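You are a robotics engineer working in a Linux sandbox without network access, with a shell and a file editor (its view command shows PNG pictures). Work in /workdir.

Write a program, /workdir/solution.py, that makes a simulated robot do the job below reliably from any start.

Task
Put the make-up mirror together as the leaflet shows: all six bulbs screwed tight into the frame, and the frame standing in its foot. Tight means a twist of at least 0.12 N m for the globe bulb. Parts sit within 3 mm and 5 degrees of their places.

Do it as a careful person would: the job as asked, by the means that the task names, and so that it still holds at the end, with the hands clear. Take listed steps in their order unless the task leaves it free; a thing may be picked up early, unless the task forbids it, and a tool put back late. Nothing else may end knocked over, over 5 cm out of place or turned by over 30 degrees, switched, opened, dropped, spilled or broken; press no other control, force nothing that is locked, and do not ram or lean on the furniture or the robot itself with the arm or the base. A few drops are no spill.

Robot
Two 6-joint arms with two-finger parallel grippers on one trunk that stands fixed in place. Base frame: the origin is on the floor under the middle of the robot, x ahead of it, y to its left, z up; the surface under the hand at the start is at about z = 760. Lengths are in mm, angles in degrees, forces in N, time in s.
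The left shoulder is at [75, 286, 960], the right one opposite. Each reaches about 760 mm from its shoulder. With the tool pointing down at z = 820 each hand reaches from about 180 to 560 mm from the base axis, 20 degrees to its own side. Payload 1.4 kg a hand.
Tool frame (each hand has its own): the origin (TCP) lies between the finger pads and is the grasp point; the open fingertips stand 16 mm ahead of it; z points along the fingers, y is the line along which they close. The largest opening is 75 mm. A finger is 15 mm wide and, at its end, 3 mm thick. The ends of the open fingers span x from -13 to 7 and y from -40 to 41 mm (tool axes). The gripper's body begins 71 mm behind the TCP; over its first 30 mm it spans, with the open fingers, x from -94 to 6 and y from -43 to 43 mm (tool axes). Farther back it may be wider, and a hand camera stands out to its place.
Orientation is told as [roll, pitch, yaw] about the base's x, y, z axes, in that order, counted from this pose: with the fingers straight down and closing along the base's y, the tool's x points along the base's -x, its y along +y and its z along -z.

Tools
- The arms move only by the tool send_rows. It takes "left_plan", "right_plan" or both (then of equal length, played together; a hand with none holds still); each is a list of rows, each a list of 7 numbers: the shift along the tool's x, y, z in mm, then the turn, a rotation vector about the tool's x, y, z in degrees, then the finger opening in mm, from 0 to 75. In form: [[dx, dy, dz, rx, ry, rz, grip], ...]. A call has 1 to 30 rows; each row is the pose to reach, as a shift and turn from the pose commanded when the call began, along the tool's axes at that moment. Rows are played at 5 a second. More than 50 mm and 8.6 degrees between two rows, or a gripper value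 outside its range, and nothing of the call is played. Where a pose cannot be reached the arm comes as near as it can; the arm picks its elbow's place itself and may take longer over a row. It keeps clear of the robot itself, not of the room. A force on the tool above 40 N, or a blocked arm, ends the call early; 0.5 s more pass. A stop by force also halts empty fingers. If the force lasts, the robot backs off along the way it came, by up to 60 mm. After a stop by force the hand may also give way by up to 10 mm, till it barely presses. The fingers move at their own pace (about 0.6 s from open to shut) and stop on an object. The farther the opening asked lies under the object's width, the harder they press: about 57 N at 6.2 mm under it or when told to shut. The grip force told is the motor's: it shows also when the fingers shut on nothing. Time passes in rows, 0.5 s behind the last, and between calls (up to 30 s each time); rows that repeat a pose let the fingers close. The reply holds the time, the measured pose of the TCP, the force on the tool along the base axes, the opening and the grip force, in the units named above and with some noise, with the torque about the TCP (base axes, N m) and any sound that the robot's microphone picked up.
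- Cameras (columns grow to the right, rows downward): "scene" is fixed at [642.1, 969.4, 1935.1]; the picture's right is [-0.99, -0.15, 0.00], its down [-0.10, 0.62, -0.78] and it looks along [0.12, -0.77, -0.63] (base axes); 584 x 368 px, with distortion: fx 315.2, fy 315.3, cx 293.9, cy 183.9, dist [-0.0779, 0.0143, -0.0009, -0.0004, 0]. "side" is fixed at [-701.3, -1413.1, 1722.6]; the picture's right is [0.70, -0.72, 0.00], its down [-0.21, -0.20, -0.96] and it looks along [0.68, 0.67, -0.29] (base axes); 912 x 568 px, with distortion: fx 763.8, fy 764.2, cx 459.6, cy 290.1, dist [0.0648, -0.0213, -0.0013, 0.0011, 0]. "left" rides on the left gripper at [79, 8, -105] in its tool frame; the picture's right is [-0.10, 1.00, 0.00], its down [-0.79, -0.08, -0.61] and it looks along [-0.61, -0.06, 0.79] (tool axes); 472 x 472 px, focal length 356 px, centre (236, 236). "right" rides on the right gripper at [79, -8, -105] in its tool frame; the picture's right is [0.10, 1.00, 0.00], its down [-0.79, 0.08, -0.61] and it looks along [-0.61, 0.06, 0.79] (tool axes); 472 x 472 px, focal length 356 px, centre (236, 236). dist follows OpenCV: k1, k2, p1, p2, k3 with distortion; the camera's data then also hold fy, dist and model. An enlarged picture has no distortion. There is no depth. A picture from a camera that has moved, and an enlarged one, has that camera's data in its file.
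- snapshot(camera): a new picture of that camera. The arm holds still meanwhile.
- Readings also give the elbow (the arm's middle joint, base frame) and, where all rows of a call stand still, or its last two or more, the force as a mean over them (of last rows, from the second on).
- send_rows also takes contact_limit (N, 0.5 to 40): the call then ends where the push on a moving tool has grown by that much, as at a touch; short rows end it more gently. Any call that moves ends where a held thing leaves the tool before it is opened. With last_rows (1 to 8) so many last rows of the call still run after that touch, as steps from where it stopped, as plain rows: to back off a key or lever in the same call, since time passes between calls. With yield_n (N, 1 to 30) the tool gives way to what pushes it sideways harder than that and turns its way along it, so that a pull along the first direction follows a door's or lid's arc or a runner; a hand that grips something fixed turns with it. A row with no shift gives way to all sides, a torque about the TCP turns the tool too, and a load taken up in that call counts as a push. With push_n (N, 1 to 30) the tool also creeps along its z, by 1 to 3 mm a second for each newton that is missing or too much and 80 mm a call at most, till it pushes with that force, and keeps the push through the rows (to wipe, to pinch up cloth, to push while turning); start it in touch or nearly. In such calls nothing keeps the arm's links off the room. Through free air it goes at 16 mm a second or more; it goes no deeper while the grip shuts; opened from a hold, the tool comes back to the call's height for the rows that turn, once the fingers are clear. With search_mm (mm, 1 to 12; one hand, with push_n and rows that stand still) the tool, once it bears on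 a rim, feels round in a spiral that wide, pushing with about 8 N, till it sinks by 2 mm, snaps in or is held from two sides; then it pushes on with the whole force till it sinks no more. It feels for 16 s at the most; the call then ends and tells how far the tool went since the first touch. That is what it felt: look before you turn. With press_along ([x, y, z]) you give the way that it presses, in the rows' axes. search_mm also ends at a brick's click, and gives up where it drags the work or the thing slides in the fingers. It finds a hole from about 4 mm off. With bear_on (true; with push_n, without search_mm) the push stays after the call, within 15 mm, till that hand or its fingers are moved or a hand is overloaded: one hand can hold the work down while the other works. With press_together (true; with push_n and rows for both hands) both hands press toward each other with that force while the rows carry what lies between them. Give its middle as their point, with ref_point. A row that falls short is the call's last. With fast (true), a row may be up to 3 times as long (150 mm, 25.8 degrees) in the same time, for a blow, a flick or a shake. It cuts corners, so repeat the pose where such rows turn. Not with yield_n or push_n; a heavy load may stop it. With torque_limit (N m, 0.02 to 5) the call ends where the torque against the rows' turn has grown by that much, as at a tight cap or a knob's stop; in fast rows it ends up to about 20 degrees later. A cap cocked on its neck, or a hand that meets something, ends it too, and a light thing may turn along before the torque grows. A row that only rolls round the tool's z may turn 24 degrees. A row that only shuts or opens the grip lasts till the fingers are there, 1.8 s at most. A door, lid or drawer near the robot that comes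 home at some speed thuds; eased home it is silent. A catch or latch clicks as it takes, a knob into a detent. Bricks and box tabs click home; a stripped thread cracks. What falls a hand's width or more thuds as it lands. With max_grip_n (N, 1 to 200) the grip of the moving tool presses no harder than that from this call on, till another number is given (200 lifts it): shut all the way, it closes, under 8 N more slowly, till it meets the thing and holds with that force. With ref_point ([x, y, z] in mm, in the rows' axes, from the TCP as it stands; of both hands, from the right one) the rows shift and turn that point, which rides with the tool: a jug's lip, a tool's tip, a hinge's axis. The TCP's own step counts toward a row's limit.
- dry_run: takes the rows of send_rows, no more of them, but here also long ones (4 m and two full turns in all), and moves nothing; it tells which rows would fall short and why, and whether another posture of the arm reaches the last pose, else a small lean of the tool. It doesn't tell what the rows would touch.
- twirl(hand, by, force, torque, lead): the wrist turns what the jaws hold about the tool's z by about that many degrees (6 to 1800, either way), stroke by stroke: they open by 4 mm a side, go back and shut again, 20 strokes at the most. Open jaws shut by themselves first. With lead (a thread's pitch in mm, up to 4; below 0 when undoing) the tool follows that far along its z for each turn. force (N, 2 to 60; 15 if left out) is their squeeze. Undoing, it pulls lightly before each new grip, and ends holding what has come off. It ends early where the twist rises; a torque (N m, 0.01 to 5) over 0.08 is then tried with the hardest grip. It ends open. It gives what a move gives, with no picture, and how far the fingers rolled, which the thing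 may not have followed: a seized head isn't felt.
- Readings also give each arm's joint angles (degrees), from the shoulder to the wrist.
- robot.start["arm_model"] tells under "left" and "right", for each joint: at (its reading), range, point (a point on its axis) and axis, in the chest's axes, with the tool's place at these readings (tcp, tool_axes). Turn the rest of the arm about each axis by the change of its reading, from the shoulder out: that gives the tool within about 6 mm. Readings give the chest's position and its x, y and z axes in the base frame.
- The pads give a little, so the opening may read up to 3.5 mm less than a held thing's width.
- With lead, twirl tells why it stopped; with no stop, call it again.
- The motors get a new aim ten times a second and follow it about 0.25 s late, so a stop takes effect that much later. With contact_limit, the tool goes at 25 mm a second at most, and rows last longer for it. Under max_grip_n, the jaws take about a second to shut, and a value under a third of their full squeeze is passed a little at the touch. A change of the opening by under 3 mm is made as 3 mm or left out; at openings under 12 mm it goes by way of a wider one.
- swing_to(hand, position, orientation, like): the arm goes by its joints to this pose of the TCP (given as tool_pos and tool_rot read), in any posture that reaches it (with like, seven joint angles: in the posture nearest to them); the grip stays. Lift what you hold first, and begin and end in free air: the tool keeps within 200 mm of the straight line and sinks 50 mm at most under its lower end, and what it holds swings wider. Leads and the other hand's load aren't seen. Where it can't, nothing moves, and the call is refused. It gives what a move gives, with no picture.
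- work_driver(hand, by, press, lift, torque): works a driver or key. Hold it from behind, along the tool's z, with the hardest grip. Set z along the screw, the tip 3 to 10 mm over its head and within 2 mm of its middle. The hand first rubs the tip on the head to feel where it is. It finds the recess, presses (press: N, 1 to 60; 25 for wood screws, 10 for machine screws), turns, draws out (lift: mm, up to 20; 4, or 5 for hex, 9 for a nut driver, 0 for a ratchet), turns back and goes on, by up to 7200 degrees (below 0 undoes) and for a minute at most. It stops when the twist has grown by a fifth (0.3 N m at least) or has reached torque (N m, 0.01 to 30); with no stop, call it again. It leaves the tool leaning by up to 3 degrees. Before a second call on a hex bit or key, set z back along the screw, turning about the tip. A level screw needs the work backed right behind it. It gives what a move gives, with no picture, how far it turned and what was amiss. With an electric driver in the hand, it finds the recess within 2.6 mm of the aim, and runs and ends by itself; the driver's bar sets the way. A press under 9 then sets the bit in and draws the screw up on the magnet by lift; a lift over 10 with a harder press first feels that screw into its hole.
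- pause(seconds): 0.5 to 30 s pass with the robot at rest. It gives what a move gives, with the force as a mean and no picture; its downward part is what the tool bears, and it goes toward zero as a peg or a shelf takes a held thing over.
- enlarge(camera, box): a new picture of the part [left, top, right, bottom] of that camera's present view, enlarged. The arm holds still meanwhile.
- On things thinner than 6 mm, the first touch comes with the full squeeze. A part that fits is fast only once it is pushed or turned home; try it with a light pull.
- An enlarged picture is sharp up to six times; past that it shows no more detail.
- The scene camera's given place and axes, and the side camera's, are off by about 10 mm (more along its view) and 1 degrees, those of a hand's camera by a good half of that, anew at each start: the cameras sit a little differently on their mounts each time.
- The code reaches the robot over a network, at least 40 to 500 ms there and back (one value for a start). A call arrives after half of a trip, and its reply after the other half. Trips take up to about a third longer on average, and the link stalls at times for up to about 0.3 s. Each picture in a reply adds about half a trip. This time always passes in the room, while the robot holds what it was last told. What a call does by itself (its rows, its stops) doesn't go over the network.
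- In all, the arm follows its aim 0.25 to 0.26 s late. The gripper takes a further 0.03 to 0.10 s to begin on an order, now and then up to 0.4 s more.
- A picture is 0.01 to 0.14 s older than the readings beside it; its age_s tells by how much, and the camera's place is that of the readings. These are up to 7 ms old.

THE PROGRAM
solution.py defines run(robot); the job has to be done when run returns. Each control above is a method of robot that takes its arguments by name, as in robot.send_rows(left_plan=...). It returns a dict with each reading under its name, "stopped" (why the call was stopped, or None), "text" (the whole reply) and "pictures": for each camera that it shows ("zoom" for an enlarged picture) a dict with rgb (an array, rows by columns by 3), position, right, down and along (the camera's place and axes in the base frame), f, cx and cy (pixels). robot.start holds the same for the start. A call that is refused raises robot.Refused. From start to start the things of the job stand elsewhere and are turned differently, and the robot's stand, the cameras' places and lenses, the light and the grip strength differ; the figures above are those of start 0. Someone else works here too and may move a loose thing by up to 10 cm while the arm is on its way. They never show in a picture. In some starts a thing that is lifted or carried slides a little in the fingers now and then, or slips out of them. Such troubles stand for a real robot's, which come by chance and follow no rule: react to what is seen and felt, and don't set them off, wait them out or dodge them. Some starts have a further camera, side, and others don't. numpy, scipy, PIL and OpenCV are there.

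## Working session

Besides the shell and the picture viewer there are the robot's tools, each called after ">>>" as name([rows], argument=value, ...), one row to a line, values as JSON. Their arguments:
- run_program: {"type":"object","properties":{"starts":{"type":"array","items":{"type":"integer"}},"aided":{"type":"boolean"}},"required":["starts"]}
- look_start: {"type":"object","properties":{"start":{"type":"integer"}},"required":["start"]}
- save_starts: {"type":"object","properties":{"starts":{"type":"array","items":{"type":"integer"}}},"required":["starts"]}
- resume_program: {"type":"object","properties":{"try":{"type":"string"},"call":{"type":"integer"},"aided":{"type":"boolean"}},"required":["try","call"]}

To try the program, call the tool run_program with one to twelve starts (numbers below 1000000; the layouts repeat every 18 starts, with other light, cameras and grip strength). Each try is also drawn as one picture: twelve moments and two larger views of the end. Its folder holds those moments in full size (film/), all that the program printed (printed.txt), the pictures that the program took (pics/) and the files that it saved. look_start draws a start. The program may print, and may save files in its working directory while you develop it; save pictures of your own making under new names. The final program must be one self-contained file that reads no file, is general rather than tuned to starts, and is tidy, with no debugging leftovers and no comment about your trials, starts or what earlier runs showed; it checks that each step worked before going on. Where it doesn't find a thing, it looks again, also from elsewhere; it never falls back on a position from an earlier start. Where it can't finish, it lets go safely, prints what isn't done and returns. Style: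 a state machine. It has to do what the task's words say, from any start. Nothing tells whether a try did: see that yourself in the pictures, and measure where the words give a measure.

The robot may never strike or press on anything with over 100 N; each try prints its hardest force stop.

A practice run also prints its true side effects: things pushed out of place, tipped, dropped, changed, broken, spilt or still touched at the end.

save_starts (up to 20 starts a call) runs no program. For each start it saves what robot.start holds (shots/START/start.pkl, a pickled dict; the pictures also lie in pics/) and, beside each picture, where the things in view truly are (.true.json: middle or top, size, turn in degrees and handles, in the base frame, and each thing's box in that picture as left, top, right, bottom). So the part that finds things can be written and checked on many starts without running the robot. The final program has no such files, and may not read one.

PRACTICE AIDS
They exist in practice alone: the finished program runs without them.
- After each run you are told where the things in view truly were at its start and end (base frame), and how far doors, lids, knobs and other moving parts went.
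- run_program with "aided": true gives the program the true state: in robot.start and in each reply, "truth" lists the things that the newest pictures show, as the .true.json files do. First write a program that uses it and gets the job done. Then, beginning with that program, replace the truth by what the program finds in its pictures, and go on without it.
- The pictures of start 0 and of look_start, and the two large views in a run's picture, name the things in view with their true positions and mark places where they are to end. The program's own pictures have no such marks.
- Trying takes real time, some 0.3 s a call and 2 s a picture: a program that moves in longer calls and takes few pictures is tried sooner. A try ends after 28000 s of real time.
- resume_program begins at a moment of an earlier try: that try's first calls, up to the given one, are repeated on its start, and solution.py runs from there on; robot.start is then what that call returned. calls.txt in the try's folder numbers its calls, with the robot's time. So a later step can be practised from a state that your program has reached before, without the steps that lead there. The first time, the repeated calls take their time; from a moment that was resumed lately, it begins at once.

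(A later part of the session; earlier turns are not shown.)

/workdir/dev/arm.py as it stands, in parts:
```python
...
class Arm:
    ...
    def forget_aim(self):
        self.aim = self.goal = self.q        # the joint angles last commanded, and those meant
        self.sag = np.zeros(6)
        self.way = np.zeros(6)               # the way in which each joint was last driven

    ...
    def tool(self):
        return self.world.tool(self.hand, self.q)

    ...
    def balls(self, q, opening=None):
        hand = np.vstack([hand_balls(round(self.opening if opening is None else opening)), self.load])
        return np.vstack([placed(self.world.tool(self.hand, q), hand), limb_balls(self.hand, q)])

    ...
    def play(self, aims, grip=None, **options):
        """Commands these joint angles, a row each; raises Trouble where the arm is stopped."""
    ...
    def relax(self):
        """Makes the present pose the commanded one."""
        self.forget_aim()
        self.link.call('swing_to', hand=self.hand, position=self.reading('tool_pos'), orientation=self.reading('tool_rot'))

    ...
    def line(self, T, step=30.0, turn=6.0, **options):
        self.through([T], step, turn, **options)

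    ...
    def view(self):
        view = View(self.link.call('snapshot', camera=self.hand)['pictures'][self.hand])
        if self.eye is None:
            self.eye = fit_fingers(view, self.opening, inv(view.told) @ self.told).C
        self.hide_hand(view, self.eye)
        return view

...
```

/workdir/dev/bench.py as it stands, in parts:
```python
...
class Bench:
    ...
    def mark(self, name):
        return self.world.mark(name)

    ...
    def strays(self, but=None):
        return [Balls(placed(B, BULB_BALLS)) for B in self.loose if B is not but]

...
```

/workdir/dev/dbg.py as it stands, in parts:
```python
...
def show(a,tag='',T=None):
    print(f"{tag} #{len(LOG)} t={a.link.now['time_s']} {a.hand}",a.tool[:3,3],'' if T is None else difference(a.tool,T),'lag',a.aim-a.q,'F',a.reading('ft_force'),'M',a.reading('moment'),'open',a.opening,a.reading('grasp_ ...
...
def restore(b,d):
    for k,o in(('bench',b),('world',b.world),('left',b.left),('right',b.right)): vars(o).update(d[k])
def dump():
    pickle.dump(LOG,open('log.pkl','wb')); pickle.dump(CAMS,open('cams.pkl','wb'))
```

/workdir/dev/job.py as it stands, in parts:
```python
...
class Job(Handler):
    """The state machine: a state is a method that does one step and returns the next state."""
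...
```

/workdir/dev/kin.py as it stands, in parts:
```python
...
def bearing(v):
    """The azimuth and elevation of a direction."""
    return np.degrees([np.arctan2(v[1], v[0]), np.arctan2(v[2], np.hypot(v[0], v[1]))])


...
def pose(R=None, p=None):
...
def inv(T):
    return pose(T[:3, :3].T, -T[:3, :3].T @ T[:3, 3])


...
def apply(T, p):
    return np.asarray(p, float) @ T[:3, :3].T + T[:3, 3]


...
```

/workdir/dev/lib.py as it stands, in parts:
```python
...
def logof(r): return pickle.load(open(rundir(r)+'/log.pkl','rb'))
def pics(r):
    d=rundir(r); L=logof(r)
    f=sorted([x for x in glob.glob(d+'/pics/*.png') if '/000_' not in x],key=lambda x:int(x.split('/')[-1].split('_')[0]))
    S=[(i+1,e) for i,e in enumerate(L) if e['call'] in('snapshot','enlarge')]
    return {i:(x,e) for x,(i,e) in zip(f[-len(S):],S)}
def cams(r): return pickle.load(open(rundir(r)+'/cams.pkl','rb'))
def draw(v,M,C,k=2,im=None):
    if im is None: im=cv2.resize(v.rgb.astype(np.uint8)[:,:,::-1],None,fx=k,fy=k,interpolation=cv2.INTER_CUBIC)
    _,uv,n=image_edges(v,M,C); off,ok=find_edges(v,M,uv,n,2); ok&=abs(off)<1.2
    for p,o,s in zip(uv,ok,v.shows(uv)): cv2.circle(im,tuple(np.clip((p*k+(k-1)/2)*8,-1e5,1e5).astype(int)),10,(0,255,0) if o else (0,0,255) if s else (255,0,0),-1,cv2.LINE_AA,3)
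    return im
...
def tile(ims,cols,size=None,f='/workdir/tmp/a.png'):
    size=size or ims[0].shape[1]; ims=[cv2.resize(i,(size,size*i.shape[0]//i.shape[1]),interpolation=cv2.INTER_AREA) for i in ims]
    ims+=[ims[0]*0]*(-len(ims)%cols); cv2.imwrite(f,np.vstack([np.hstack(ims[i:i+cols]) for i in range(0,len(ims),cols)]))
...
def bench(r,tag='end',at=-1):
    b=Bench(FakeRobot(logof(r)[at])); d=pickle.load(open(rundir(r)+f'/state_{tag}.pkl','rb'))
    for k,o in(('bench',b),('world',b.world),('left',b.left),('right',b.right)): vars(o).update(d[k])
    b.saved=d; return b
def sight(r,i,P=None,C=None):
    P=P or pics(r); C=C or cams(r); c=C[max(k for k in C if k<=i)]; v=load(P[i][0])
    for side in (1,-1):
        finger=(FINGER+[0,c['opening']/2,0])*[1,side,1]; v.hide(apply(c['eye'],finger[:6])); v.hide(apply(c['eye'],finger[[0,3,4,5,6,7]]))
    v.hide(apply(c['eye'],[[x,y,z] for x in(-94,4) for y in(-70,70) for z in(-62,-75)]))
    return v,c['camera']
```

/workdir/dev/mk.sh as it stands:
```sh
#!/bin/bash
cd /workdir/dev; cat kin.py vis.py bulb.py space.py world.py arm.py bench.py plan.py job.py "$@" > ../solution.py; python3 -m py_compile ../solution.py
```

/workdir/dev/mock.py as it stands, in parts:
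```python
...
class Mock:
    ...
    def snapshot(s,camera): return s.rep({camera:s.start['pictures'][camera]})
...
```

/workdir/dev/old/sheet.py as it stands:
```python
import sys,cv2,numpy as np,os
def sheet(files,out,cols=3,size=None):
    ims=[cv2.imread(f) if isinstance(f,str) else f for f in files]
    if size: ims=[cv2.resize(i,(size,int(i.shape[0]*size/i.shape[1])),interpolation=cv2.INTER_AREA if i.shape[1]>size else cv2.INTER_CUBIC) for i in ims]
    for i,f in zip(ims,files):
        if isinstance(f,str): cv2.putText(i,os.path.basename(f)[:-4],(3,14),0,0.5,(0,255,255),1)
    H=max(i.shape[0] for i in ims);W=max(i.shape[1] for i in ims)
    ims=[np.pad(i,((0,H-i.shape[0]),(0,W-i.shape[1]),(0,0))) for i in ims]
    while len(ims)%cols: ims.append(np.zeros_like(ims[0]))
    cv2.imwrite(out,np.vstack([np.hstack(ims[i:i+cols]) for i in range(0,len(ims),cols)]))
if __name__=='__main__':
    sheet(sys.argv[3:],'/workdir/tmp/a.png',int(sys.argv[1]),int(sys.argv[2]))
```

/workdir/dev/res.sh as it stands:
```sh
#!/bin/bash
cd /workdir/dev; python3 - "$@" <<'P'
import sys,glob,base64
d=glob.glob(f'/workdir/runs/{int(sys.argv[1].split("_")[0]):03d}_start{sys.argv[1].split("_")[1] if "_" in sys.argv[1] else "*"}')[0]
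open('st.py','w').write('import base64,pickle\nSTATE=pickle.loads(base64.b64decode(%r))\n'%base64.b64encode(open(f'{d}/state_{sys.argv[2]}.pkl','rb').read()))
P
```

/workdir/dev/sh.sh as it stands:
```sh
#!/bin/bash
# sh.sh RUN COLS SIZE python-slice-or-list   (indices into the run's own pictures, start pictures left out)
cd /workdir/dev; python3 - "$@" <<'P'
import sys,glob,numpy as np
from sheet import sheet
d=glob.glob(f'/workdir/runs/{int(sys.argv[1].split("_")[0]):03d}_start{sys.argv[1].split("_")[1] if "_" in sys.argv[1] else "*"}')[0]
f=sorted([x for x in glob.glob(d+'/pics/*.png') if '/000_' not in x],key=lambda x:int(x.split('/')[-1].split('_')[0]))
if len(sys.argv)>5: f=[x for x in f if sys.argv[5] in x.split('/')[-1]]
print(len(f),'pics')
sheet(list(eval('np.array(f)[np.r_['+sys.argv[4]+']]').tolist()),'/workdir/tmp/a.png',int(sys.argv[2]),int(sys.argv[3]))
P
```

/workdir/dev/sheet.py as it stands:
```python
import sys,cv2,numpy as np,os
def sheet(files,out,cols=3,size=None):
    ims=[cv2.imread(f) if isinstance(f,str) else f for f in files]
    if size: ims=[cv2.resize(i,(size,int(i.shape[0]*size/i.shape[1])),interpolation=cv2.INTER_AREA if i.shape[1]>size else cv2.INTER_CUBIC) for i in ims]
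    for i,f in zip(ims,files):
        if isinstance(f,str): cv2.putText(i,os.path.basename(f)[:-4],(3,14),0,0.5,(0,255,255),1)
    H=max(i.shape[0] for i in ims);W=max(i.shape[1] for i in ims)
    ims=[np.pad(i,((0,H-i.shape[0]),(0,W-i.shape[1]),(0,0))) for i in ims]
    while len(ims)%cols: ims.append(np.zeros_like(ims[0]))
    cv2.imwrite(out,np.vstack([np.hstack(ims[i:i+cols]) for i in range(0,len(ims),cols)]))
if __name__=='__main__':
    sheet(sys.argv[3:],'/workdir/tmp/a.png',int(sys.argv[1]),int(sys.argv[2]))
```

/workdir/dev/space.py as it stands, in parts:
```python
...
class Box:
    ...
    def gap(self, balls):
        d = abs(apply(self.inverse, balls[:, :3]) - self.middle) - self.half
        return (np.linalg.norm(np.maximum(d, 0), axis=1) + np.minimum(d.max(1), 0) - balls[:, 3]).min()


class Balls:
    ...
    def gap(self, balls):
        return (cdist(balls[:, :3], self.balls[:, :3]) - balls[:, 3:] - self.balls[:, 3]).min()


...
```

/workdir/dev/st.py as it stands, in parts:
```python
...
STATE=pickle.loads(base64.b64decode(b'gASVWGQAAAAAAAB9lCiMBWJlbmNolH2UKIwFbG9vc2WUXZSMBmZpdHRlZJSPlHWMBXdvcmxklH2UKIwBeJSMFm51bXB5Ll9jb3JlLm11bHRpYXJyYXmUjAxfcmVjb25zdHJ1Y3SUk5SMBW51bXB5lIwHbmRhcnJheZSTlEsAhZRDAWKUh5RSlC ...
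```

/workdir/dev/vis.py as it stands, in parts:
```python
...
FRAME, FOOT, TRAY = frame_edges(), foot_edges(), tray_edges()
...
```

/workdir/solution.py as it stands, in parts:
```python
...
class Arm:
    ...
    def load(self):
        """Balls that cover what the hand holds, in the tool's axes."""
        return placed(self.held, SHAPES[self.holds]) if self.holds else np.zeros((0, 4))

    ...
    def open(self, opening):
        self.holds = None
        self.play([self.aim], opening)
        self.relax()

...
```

```bash
cd /workdir/dev; ./sh.sh 27_0 4 400 '-8:0'
```

```text
54 pics
```

View /workdir/tmp/a.png

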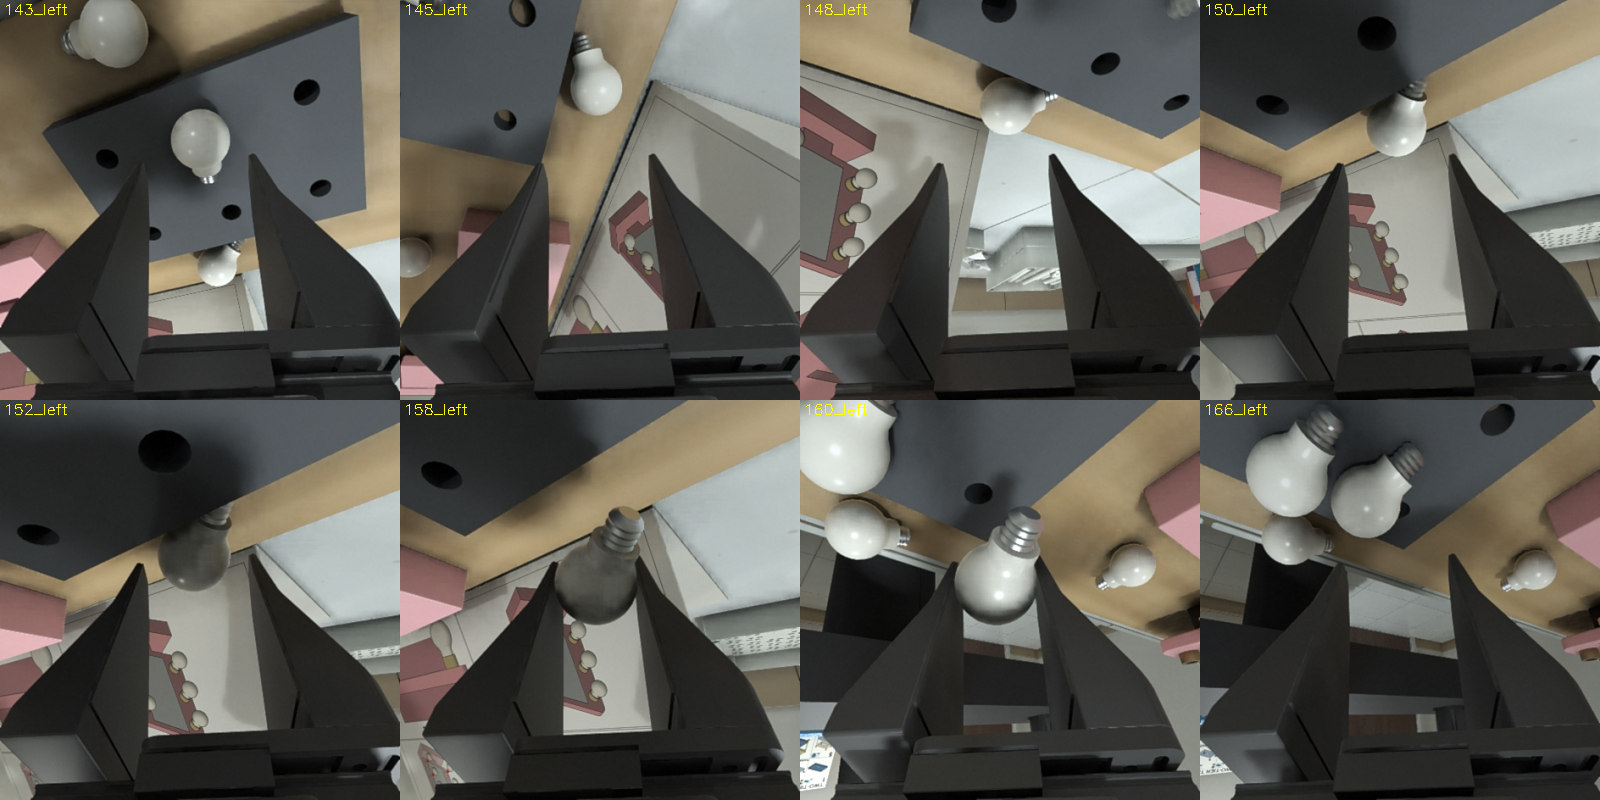

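```bash
cd /workdir/dev; cat > t12.py <<'E'
from lib import *
for r in ('27_0','27_1','27_3'):
    L=logof(r); C=cams(r); P=pics(r)
    n=len(L); b=bench(r,str(n)); print(r,n,'tray',b.mark('tray')[:3,3])
    for i in range(n-8,n):
        e=L[i]; b.link.now=e
        print(i+1,e['call'],'t',e['time_s'],'tool',b.left.tool[:3,3],'globe',apply(inv(b.board),apply(b.left.tool,b.left.held[:3,3])),'axis',bearing((b.left.tool@b.left.held)[:3,2]),'F',e['left_ft_force'],'open',e['left_opening'],e['left_grasp_force'], len(e['kw'].get('left_plan',[])))
    ims=[]
    for i in sorted(P)[-2:]:
        v,cam=sight(r,i,P,C); ims.append(draw(v,TRAY,inv(cam)@b.mark('tray')))
    globals().setdefault('A',[]).extend(ims)
tile(A,3,560)
E
python3 t12.py
```

```text
27_0 136 tray [407.56 154.27 769.17]
129 snapshot t 271.3 tool [492.53 126.66 830.77] globe [ 93.75 197.07  55.57] axis [125.58 -18.72] F [0.2, 1.0, -3.9] open 33.0 10.5 0
130 send_rows t 276.7 tool [381.48  90.61 847.54] globe [-32.84 159.55  72.24] axis [ 20.13 -15.09] F [0.4, 0.8, 2.0] open 33.0 10.2 22
131 snapshot t 276.7 tool [381.48  90.61 847.54] globe [-32.84 159.55  72.24] axis [ 20.13 -15.09] F [0.4, 0.8, 2.0] open 33.0 10.2 0
132 send_rows t 280.2 tool [378.65  95.9  810.18] globe [-35.98 164.93  34.99] axis [ 19.89 -15.98] F [0.3, -0.8, 1.2] open 32.6 9.7 12
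133 send_rows t 281.0 tool [378.75  95.5  809.98] globe [-35.9  164.56  34.79] axis [ 19.6  -15.95] F [0.1, -0.1, 1.3] open 45.8 0.0 1
134 swing_to t 281.9 tool [378.46  95.6  810.29] globe [-36.2  164.66  35.1 ] axis [ 19.59 -15.99] F [-1.2, 0.4, 0.5] open 45.8 0.0 0
135 send_rows t 284.1 tool [394.1  114.02 854.88] globe [-20.47 183.04  79.75] axis [ 19.99 -16.74] F [-0.1, 0.2, -2.4] open 45.8 0.1 8
136 snapshot t 284.1 tool [394.1  114.02 854.88] globe [-20.47 183.04  79.75] axis [ 19.99 -16.74] F [-0.1, 0.2, -2.4] open 45.8 0.1 0
27_1 113 tray [468.93 249.88 769.34]
106 snapshot t 273.5 tool [502.53 241.12 845.17] globe [ 37.05 228.71  74.13] axis [-84.74 -15.04] F [3.5, -1.0, -1.0] open 32.6 14.4 0
107 send_rows t 277.6 tool [501.46 242.11 809.09] globe [ 35.88 229.74  38.16] axis [-84.66 -15.61] F [0.5, 1.4, 1.7] open 32.6 14.0 12
108 send_rows t 279.5 tool [501.56 242.03 806.81] globe [ 36.   229.66  35.89] axis [-84.88 -15.73] F [1.9, -0.3, 2.5] open 32.6 14.0 5
109 send_rows t 281.4 tool [499.42 242.78 804.63] globe [ 33.86 230.4   33.74] axis [-85.18 -16.27] F [-2.3, 2.6, 1.5] open 32.6 13.7 5
110 send_rows t 282.7 tool [499.42 242.88 804.63] globe [ 33.86 230.5   33.74] axis [-85.19 -16.27] F [-1.1, 0.6, 1.4] open 45.6 0.1 1
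111 swing_to t 283.7 tool [499.84 243.37 804.85] globe [ 34.27 230.99  33.95] axis [-85.17 -16.16] F [0.5, 0.6, -0.3] open 45.6 0.1 0
112 send_rows t 286.2 tool [478.89 203.34 833.51] globe [ 13.61 190.83  62.61] axis [-85.67 -16.32] F [-0.5, 0.3, -2.1] open 45.6 0.1 8
113 snapshot t 286.2 tool [478.89 203.34 833.51] globe [ 13.61 190.83  62.61] axis [-85.67 -16.32] F [-0.5, 0.3, -2.1] open 45.6 0.1 0
27_3 96 tray [510.97 208.01 769.36]
89 snapshot t 204.2 tool [477.86 259.42 846.39] globe [-30.23 287.62  71.52] axis [-99.64 -15.15] F [0.6, -1.2, 1.1] open 32.2 16.2 0
90 send_rows t 207.8 tool [473.85 267.73 809.1 ] globe [-34.61 296.03  34.32] axis [-100.12  -16.09] F [-1.0, -1.0, 2.9] open 32.2 15.2 12
91 send_rows t 209.5 tool [473.75 267.73 808.2 ] globe [-34.71 296.03  33.42] axis [-100.12  -16.09] F [-0.8, -1.3, 1.2] open 32.2 16.0 5
92 send_rows t 211.2 tool [474.72 266.93 807.67] globe [-33.69 295.22  32.89] axis [-100.11  -16.1 ] F [4.3, -1.9, -1.0] open 32.2 15.6 5
93 send_rows t 212.3 tool [474.22 266.75 807.67] globe [-34.19 295.03  32.9 ] axis [-100.17  -16.1 ] F [1.9, -0.5, -1.1] open 46.1 0.1 1
94 swing_to t 213.2 tool [474.23 266.64 807.48] globe [-34.19 294.93  32.7 ] axis [-100.12  -16.1 ] F [-0.1, 0.3, -0.5] open 46.1 0.0 0
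95 send_rows t 215.6 tool [465.05 229.29 841.2 ] globe [-43.06 257.57  66.5 ] axis [-100.7   -16.43] F [1.5, 1.2, -1.9] open 46.1 0.1 8
96 snapshot t 215.6 tool [465.05 229.29 841.2 ] globe [-43.06 257.57  66.5 ] axis [-100.7   -16.43] F [1.5, 1.2, -1.9] open 46.1 0.1 0
```

View /workdir/tmp/a.png

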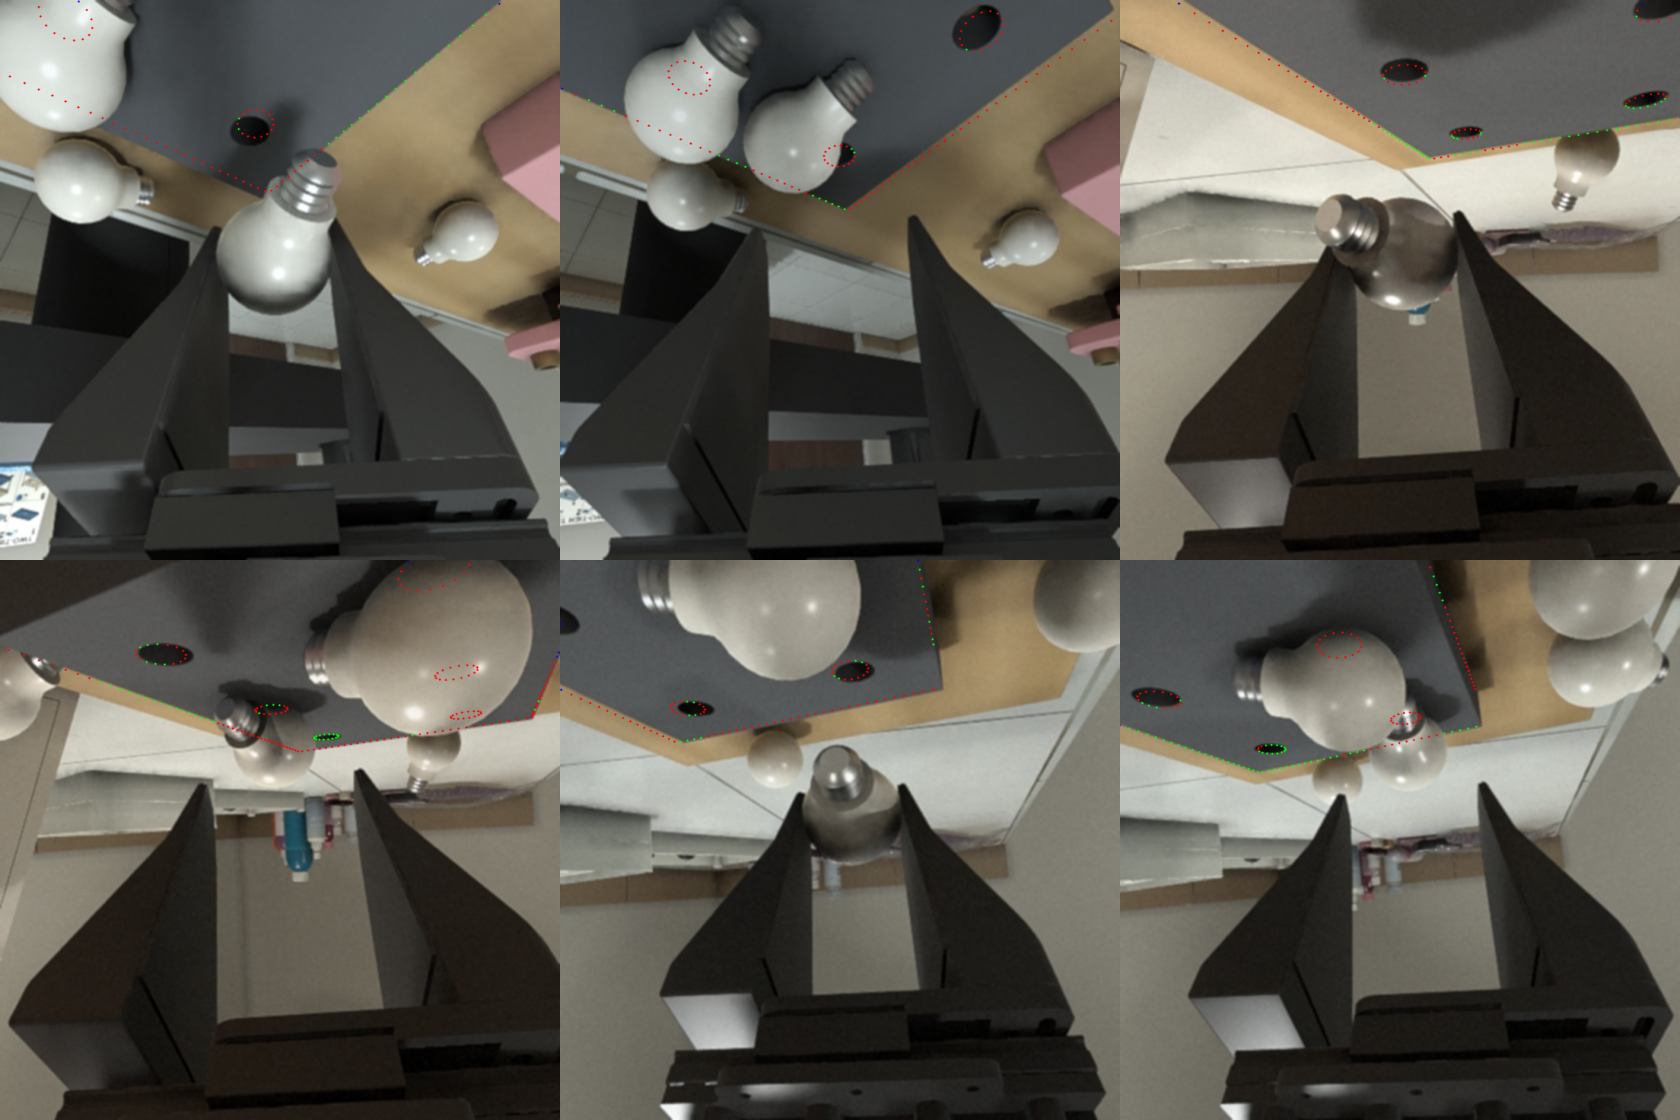

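```bash
cd /workdir/dev; cat > e17.py <<'E'

def run(robot):
    j=Job(robot); restore(j,STATE); a=j.left; a.forget_aim(); a.grip=0
    a.view(); show(a,'before')
    a.play([a.aim],46); a.view(); show(a,'open')
    a.relax(); a.view()
    for k in range(5):
        a.line(a.tool@pose(p=-10*Z),5); a.view()
    dump()
E
./res.sh 27_1 113; ./mk.sh dbg.py st.py e17.py; sed -n 105,114p ../runs/027_start1/calls.txt | cut -c1-200
```

```text
105 273.5 s send_rows
106 273.9 s snapshot
107 277.6 s send_rows
108 279.5 s send_rows
109 281.4 s send_rows
110 282.7 s send_rows
111 283.7 s swing_to
112 286.2 s send_rows
113 286.6 s snapshot
```

>>> resume_program(try="027_start1", call=109)

```text
start 1: the program ran to its end; ended at 298 s after 15 calls; force stops 0; side effects: none; picture: runs/028_start1/film.png
truly, at the start (base frame, mm): pink mirror frame middle [465.0, -208.0, 818.0], turned -180.0 degrees; globe bulb middle [436.0, 370.0, 783.0], turned 168.0 degrees; globe bulb middle [357.0, 102.0, 783.0], turned -78.0 degrees; globe bulb middle [378.0, 31.0, 786.0], turned -14.0 degrees; globe bulb middle [546.0, 335.0, 789.0], turned -28.0 degrees; globe bulb middle [450.0, -1.0, 786.0], turned -77.0 degrees; globe bulb middle [558.0, 180.0, 783.0], turned 67.0 degrees; mirror kit board middle [465.0, 30.0, 782.0], turned -90.0 degrees; pink mirror foot middle [525.0, 30.0, 785.0], turned -90.0 degrees
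truly, at the end (base frame, mm): pink mirror frame middle [465.0, -207.0, 818.0], turned 180.0 degrees; globe bulb middle [438.0, 193.0, 799.0], turned -29.0 degrees; globe bulb middle [357.0, 102.0, 783.0], turned -78.0 degrees; globe bulb middle [378.0, 31.0, 786.0], turned -14.0 degrees; globe bulb middle [500.0, 245.0, 800.0], turned -82.0 degrees; globe bulb middle [457.0, 397.0, 793.0], turned -153.0 degrees; globe bulb middle [558.0, 180.0, 783.0], turned 67.0 degrees; mirror kit board middle [465.0, 30.0, 782.0], turned -90.0 degrees; pink mirror foot middle [525.0, 30.0, 785.0], turned -90.0 degrees; mirror kit leaflet middle [693.0, 30.0, 893.0], turned -90.0 degrees
before #1 t=281.4 left [499.53 242.97 804.83]  lag [0. 0. 0. 0. 0. 0.] F [-2.4, 3.5, 0.9] M [-0.06, 0.01, -0.01] open 32.6 13.9
open #3 t=283.5 left [499.53 243.07 804.83]  lag [ 0.01  0.01 -0.02  0.03  0.    0.02] F [-0.7, 1.1, 0.9] M [-0.07, 0.06, 0.0] open 45.6 0.1
```

```bash
cd /workdir/dev; ./sh.sh 28_1 4 420 '-8:0'
```

```text
8 pics
```

View /workdir/tmp/a.png

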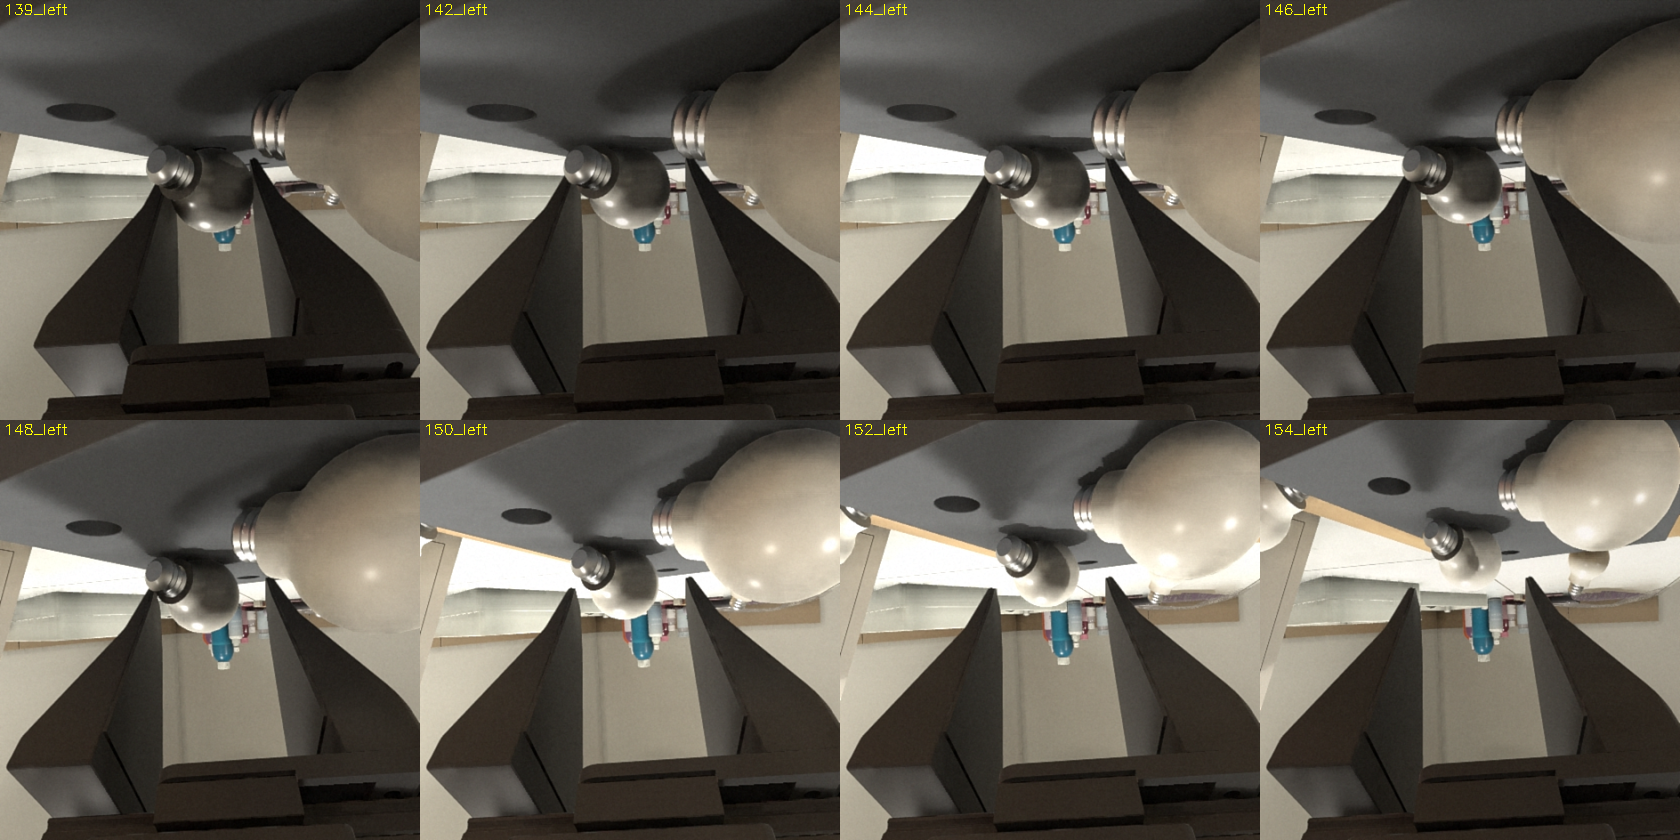

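```bash
cd /workdir/dev; ./sh.sh 27_1 5 340 '-20:0'; cat > t13.py <<'E'
from lib import *
r='27_1'; L=logof(r); b=bench(r,'90'); 
print([ (B[:3,3].round(),bearing(B[:3,2]).round()) for B in b.loose])
for i in range(66,113):
    e=L[i]; b.link.now=e; a=b.left
    print(i+1,e['call'],a.tool[:3,3],a.tool[:3,2],a.tool[:3,0],np.array([s.gap(a.balls(a.q)) for s in b.strays()]).round(), e['left_ft_force'])
E
python3 t13.py | cut -c1-170
```

```text
44 pics
[(array([561., 331., 785.]), array([-168.,   18.])), (array([570., 173., 785.]), array([162., -19.])), (array([379.,  17., 786.]), array([76., -0.])), (array([364., 106.,
67 send_rows [426.6  216.5  845.29] [ 0.04  0.71 -0.7 ] [-0.14 -0.69 -0.71] [125. 104.  52.  48.  26.  28.] [-0.7, 2.0, -1.9]
68 snapshot [426.6  216.5  845.29] [ 0.04  0.71 -0.7 ] [-0.14 -0.69 -0.71] [125. 104.  52.  48.  26.  28.] [-0.7, 2.0, -1.9]
69 send_rows [459.98 370.57 890.33] [-0.  0. -1.] [-0.99 -0.12  0.  ] [ 97. 199. 312. 252.  99. 155.] [-7.2, -1.3, -2.0]
70 snapshot [459.98 370.57 890.33] [-0.  0. -1.] [-0.99 -0.12  0.  ] [ 97. 199. 312. 252.  99. 155.] [-7.2, -1.3, -2.0]
71 send_rows [423.74 401.28 876.38] [ 0.32 -0.38 -0.87] [-0.57  0.66 -0.5 ] [128. 241. 333. 267. 120. 180.] [3.4, 0.8, -1.1]
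72 snapshot [423.74 401.28 876.38] [ 0.32 -0.38 -0.87] [-0.57  0.66 -0.5 ] [128. 241. 333. 267. 120. 180.] [3.4, 0.8, -1.1]
73 send_rows [437.27 353.81 847.12] [ 0.13  0.22 -0.97] [-0.48 -0.84 -0.26] [ 76. 179. 223. 166.  76. 112.] [-3.8, 0.4, 0.3]
74 snapshot [437.27 353.81 847.12] [ 0.13  0.22 -0.97] [-0.48 -0.84 -0.26] [ 76. 179. 223. 166.  76. 112.] [-3.8, 0.4, 0.3]
75 send_rows [445.84 360.89 808.01] [ 0.13  0.22 -0.97] [-0.47 -0.84 -0.26] [ 59. 163. 209. 147.  56.  81.] [0.1, -0.8, 0.7]
76 snapshot [445.84 360.89 808.01] [ 0.13  0.22 -0.97] [-0.47 -0.84 -0.26] [ 59. 163. 209. 147.  56.  81.] [0.1, -0.8, 0.7]
77 send_rows [444.99 367.35 791.28] [ 0.13  0.23 -0.96] [-0.48 -0.84 -0.26] [ 56. 160. 208. 143.  42.  75.] [1.1, -0.4, 2.0]
78 send_rows [443.39 366.94 788.97] [ 0.13  0.23 -0.96] [-0.48 -0.84 -0.26] [ 62. 164. 206. 142.  41.  73.] [-2.2, -0.9, 0.9]
79 send_rows [444.42 367.65 838.55] [ 0.12  0.23 -0.97] [-0.48 -0.84 -0.26] [ 76. 188. 230. 171.  85. 109.] [-0.2, -0.1, -2.6]
80 snapshot [444.42 367.65 838.55] [ 0.12  0.23 -0.97] [-0.48 -0.84 -0.26] [ 76. 188. 230. 171.  85. 109.] [-0.2, -0.1, -2.6]
81 send_rows [437.6  208.47 856.22] [-0.05 -0.17 -0.98] [ 0.42  0.89 -0.17] [134. 102. 155. 106.  32.  24.] [1.8, 0.0, 0.8]
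82 send_rows [436.67 188.91 847.97] [-0.09 -0.18 -0.98] [ 0.59  0.78 -0.2 ] [124.  98. 134.  90.  36.  14.] [2.1, -0.4, 1.6]
83 snapshot [436.67 188.91 847.97] [-0.09 -0.18 -0.98] [ 0.59  0.78 -0.2 ] [124.  98. 134.  90.  36.  14.] [2.1, -0.4, 1.6]
84 send_rows [436.05 190.96 814.07] [-0.08 -0.19 -0.98] [ 0.59  0.78 -0.2 ] [ 93.  86. 118.  73.  17.  -2.] [0.0, -0.9, 1.8]
85 send_rows [432.79 192.61 808.85] [-0.1  -0.18 -0.98] [ 0.59  0.78 -0.21] [ 87.  87. 116.  70.  17.  -3.] [-1.6, -0.1, -0.2]
86 send_rows [433.6  192.8  808.88] [-0.1  -0.18 -0.98] [ 0.59  0.78 -0.21] [ 87.  87. 116.  71.  16.  -3.] [1.4, -0.9, -1.4]
87 send_rows [433.4  192.7  808.98] [-0.1  -0.18 -0.98] [ 0.59  0.78 -0.21] [ 87.  82. 114.  72.  18.   3.] [-2.4, 0.2, -0.6]
88 swing_to [433.49 192.5  808.88] [-0.1  -0.18 -0.98] [ 0.59  0.78 -0.21] [ 87.  82. 114.  72.  18.   3.] [-0.9, -0.4, 0.4]
89 send_rows [437.94 203.68 859.65] [-0.11 -0.18 -0.98] [ 0.59  0.78 -0.21] [129. 100. 151. 109.  34.  29.] [0.0, -0.7, -3.0]
90 snapshot [437.94 203.68 859.65] [-0.11 -0.18 -0.98] [ 0.59  0.78 -0.21] [129. 100. 151. 109.  34.  29.] [0.0, -0.7, -3.0]
91 send_rows [555.52 311.13 888.87] [ 0.17  0.13 -0.98] [-0.92  0.37 -0.11] [ 73. 125. 283. 244. 115. 138.] [-6.5, -1.2, -1.7]
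92 snapshot [555.52 311.13 888.87] [ 0.17  0.13 -0.98] [-0.92  0.37 -0.11] [ 73. 125. 283. 244. 115. 138.] [-6.5, -1.2, -1.7]
93 send_rows [549.39 370.17 852.44] [ 0.31 -0.39 -0.87] [-0.53  0.69 -0.49] [ 40. 164. 333. 282. 124. 167.] [5.0, 0.6, -0.6]
94 snapshot [549.39 370.17 852.44] [ 0.31 -0.39 -0.87] [-0.53  0.69 -0.49] [ 40. 164. 333. 282. 124. 167.] [5.0, 0.6, -0.6]
95 send_rows [544.61 338.26 851.53] [ 0.26 -0.07 -0.96] [-0.93  0.25 -0.27] [ 33. 132. 292. 245. 105. 137.] [-6.9, -0.3, -1.3]
96 snapshot [544.61 338.26 851.53] [ 0.26 -0.07 -0.96] [-0.93  0.25 -0.27] [ 33. 132. 292. 245. 105. 137.] [-6.9, -0.3, -1.3]
97 send_rows [550.4  333.16 813.25] [ 0.26 -0.07 -0.96] [-0.93  0.25 -0.27] [  8. 116. 278. 230.  91. 120.] [-3.3, 0.8, 1.2]
98 snapshot [550.4  333.16 813.25] [ 0.26 -0.07 -0.96] [-0.93  0.25 -0.27] [  8. 116. 278. 230.  91. 120.] [-3.3, 0.8, 1.2]
99 send_rows [556.41 332.61 794.74] [ 0.25 -0.07 -0.96] [-0.93  0.25 -0.26] [  5. 111. 275. 228.  87. 114.] [-7.3, -0.5, 0.2]
100 send_rows [557.41 332.21 795.55] [ 0.26 -0.07 -0.96] [-0.93  0.25 -0.27] [  5. 110. 275. 228.  87. 114.] [1.8, 0.6, 0.4]
101 send_rows [556.91 332.11 795.34] [ 0.26 -0.07 -0.96] [-0.93  0.25 -0.26] [  5. 110. 275. 228.  87. 113.] [4.3, 0.3, -0.6]
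102 send_rows [555.4  332.31 792.73] [ 0.25 -0.06 -0.96] [-0.93  0.25 -0.26] [ -1. 116. 278. 232.  86. 117.] [5.4, 0.3, 0.7]
103 send_rows [553.65 332.69 842.56] [ 0.25 -0.06 -0.97] [-0.93  0.25 -0.26] [ 26. 129. 294. 249. 111. 141.] [-1.1, 0.6, -2.1]
104 snapshot [553.65 332.69 842.56] [ 0.25 -0.06 -0.97] [-0.93  0.25 -0.26] [ 26. 129. 294. 249. 111. 141.] [-1.1, 0.6, -2.1]
105 send_rows [502.2  240.28 846.45] [ 0.34  0.72 -0.6 ] [-0.19 -0.58 -0.8 ] [80. 75. 72. 56. 42. 44.] [3.5, -1.0, -1.0]
106 snapshot [502.2  240.28 846.45] [ 0.34  0.72 -0.6 ] [-0.19 -0.58 -0.8 ] [80. 75. 72. 56. 42. 44.] [3.5, -1.0, -1.0]
107 send_rows [501.19 241.23 810.41] [ 0.35  0.73 -0.59] [-0.19 -0.57 -0.8 ] [66. 50. 56. 38. 20. 26.] [0.5, 1.4, 1.7]
108 send_rows [501.29 241.15 808.13] [ 0.35  0.73 -0.59] [-0.19 -0.56 -0.8 ] [66. 48. 55. 37. 19. 24.] [1.9, -0.3, 2.5]
109 send_rows [499.17 241.89 805.95] [ 0.34  0.73 -0.59] [-0.2  -0.56 -0.81] [66. 47. 54. 34. 16. 23.] [-2.3, 2.6, 1.5]
110 send_rows [499.17 241.99 805.95] [ 0.34  0.73 -0.59] [-0.2  -0.56 -0.81] [68. 44. 54. 34. 11. 25.] [-1.1, 0.6, 1.4]
111 swing_to [499.58 242.48 806.17] [ 0.34  0.73 -0.59] [-0.2  -0.56 -0.81] [67. 44. 54. 35. 11. 25.] [0.5, 0.6, -0.3]
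112 send_rows [478.5  202.52 834.75] [ 0.34  0.73 -0.59] [-0.21 -0.56 -0.8 ] [116.  54.  29.  34.  25.  20.] [-0.5, 0.3, -2.1]
113 snapshot [478.5  202.52 834.75] [ 0.34  0.73 -0.59] [-0.21 -0.56 -0.8 ] [116.  54.  29.  34.  25.  20.] [-0.5, 0.3, -2.1]
```

View /workdir/tmp/a.png

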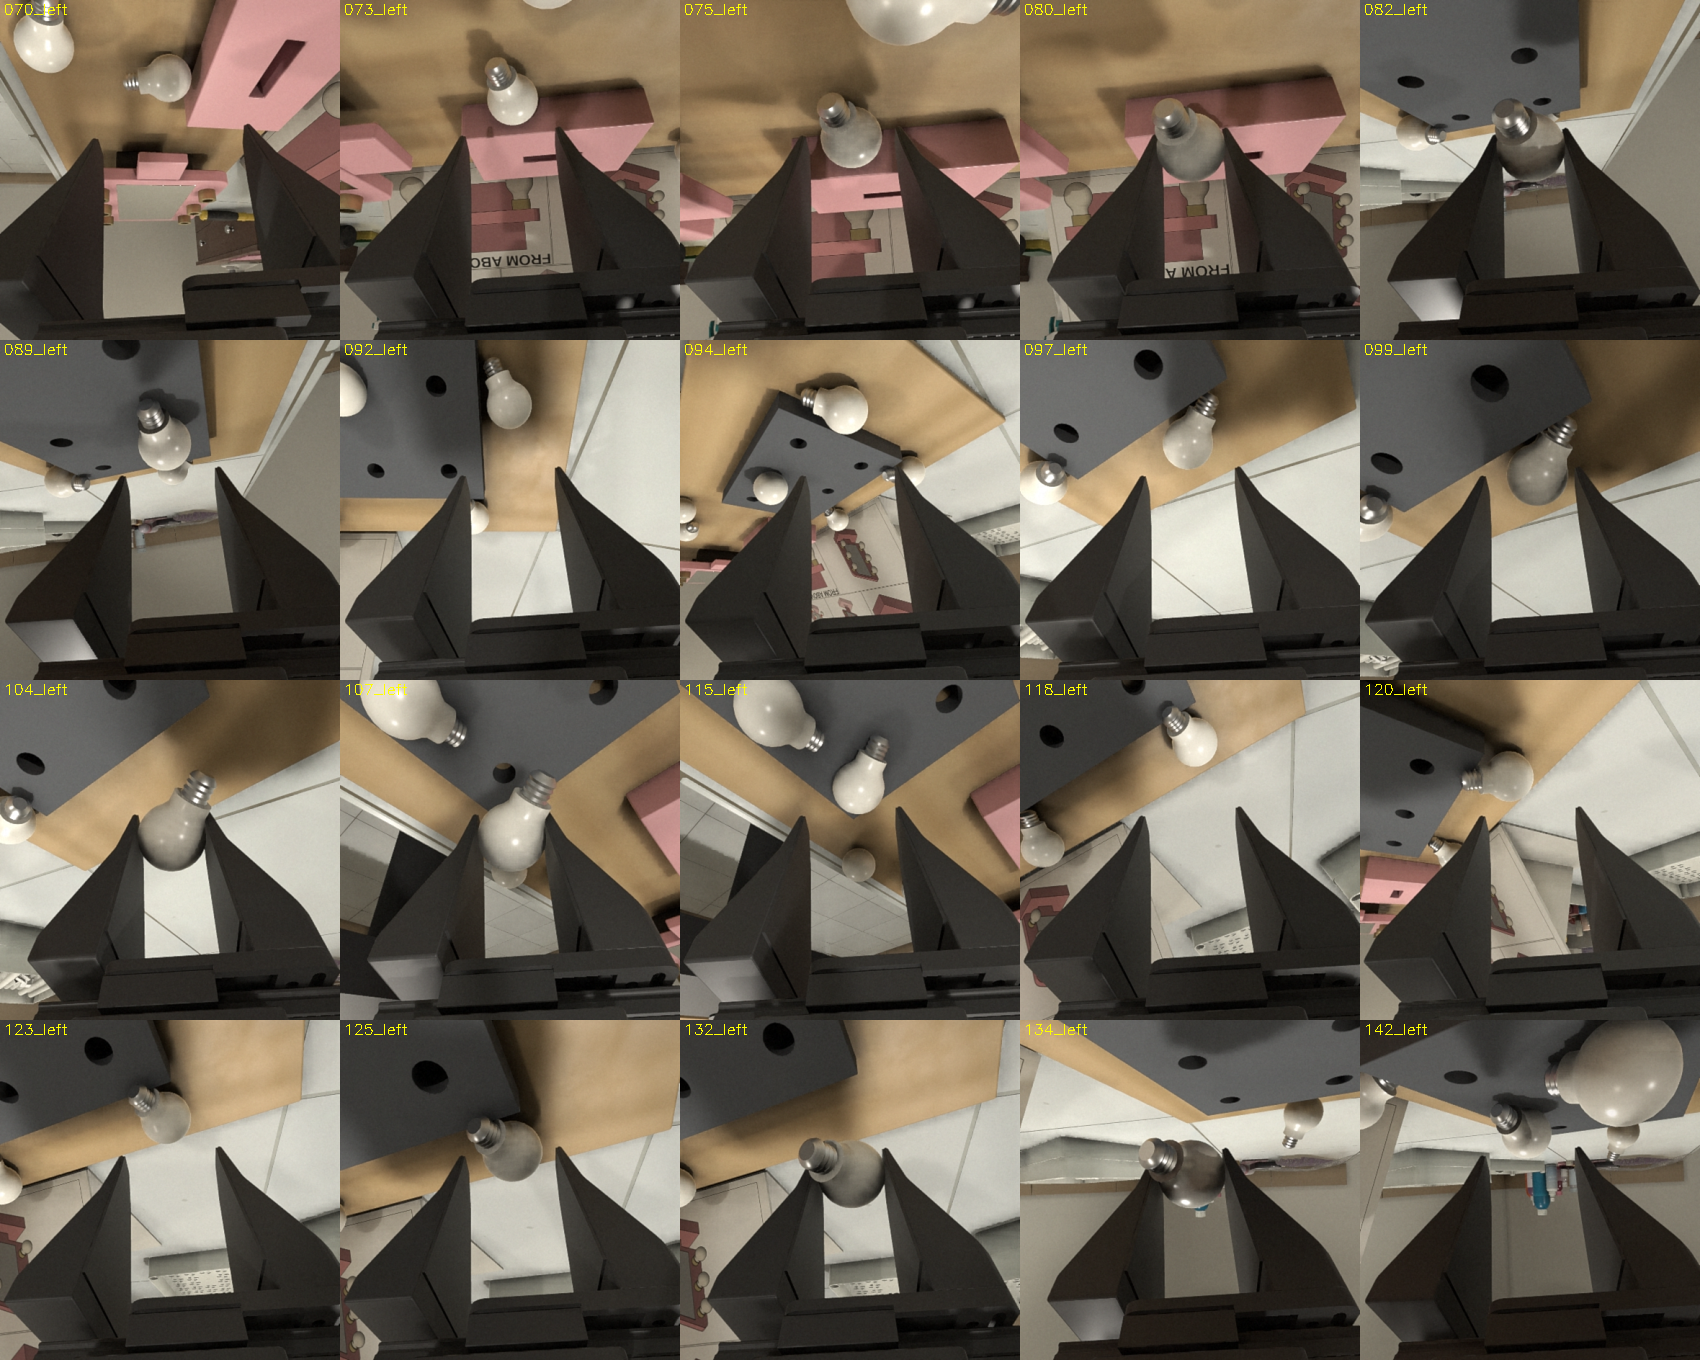

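```bash
cd /workdir/dev; python3 - <<'E'
import pickle
L=pickle.load(open('../runs/027_start1/log.pkl','rb'))
calls=[(e['call'],e['kw']) for e in L[88:105]]
import numpy as np
def pl(o):
    if isinstance(o,dict): return {k:pl(v) for k,v in o.items()}
    if isinstance(o,(list,tuple,np.ndarray)): return [pl(v) for v in o]
    if isinstance(o,np.generic): return o.item()
    return o
open('../solution.py','w').write('CALLS=%r\n'%pl(calls)+'''
def run(robot):
    for i,(c,kw) in enumerate(CALLS):
        if c=='snapshot': continue
        getattr(robot,c)(**kw)
        r=robot.snapshot(camera='scene')
        print(89+i,r['time_s'],[t['centre'] for t in r.get('truth',[]) if 'bulb' in t['name'] and t['centre'][1]>185])
''')
E
```

```text
(no output)
```

>>> resume_program(try="027_start1", call=88, aided=true)

```text
start 1: the program crashed; ended at 231 s after 2 calls; force stops 0; side effects: none; picture: runs/029_start1/film.png
truly, at the start (base frame, mm): pink mirror frame middle [465.0, -208.0, 818.0], turned -180.0 degrees; globe bulb middle [436.0, 370.0, 783.0], turned 168.0 degrees; globe bulb middle [357.0, 102.0, 783.0], turned -78.0 degrees; globe bulb middle [378.0, 31.0, 786.0], turned -14.0 degrees; globe bulb middle [546.0, 335.0, 789.0], turned -28.0 degrees; globe bulb middle [450.0, -1.0, 786.0], turned -77.0 degrees; globe bulb middle [558.0, 180.0, 783.0], turned 67.0 degrees; mirror kit board middle [465.0, 30.0, 782.0], turned -90.0 degrees; pink mirror foot middle [525.0, 30.0, 785.0], turned -90.0 degrees
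truly, at the end (base frame, mm): pink mirror frame middle [465.0, -207.0, 818.0], turned 180.0 degrees; globe bulb middle [438.0, 193.0, 799.0], turned -27.0 degrees; globe bulb middle [357.0, 102.0, 783.0], turned -78.0 degrees; globe bulb middle [378.0, 31.0, 786.0], turned -14.0 degrees; globe bulb middle [546.0, 335.0, 788.0], turned -28.0 degrees; globe bulb middle [430.0, 249.0, 800.0], turned -2.0 degrees; globe bulb middle [558.0, 180.0, 783.0], turned 67.0 degrees; mirror kit board middle [465.0, 30.0, 782.0], turned -90.0 degrees; pink mirror foot middle [525.0, 30.0, 785.0], turned -90.0 degrees; mirror kit leaflet middle [693.0, 30.0, 893.0], turned -90.0 degrees
Traceback (most recent call last):
  File "solution.py", line 8, in run
    print(89+i,r['time_s'],[t['centre'] for t in r.get('truth',[]) if 'bulb' in t['name'] and t['centre'][1]>185])
               ~^^^^^^^^^^
KeyError: 'time_s'
```

```bash
cd /workdir; sed -i "s/r\['time_s'\],//" solution.py
```

```text
(no output)
```

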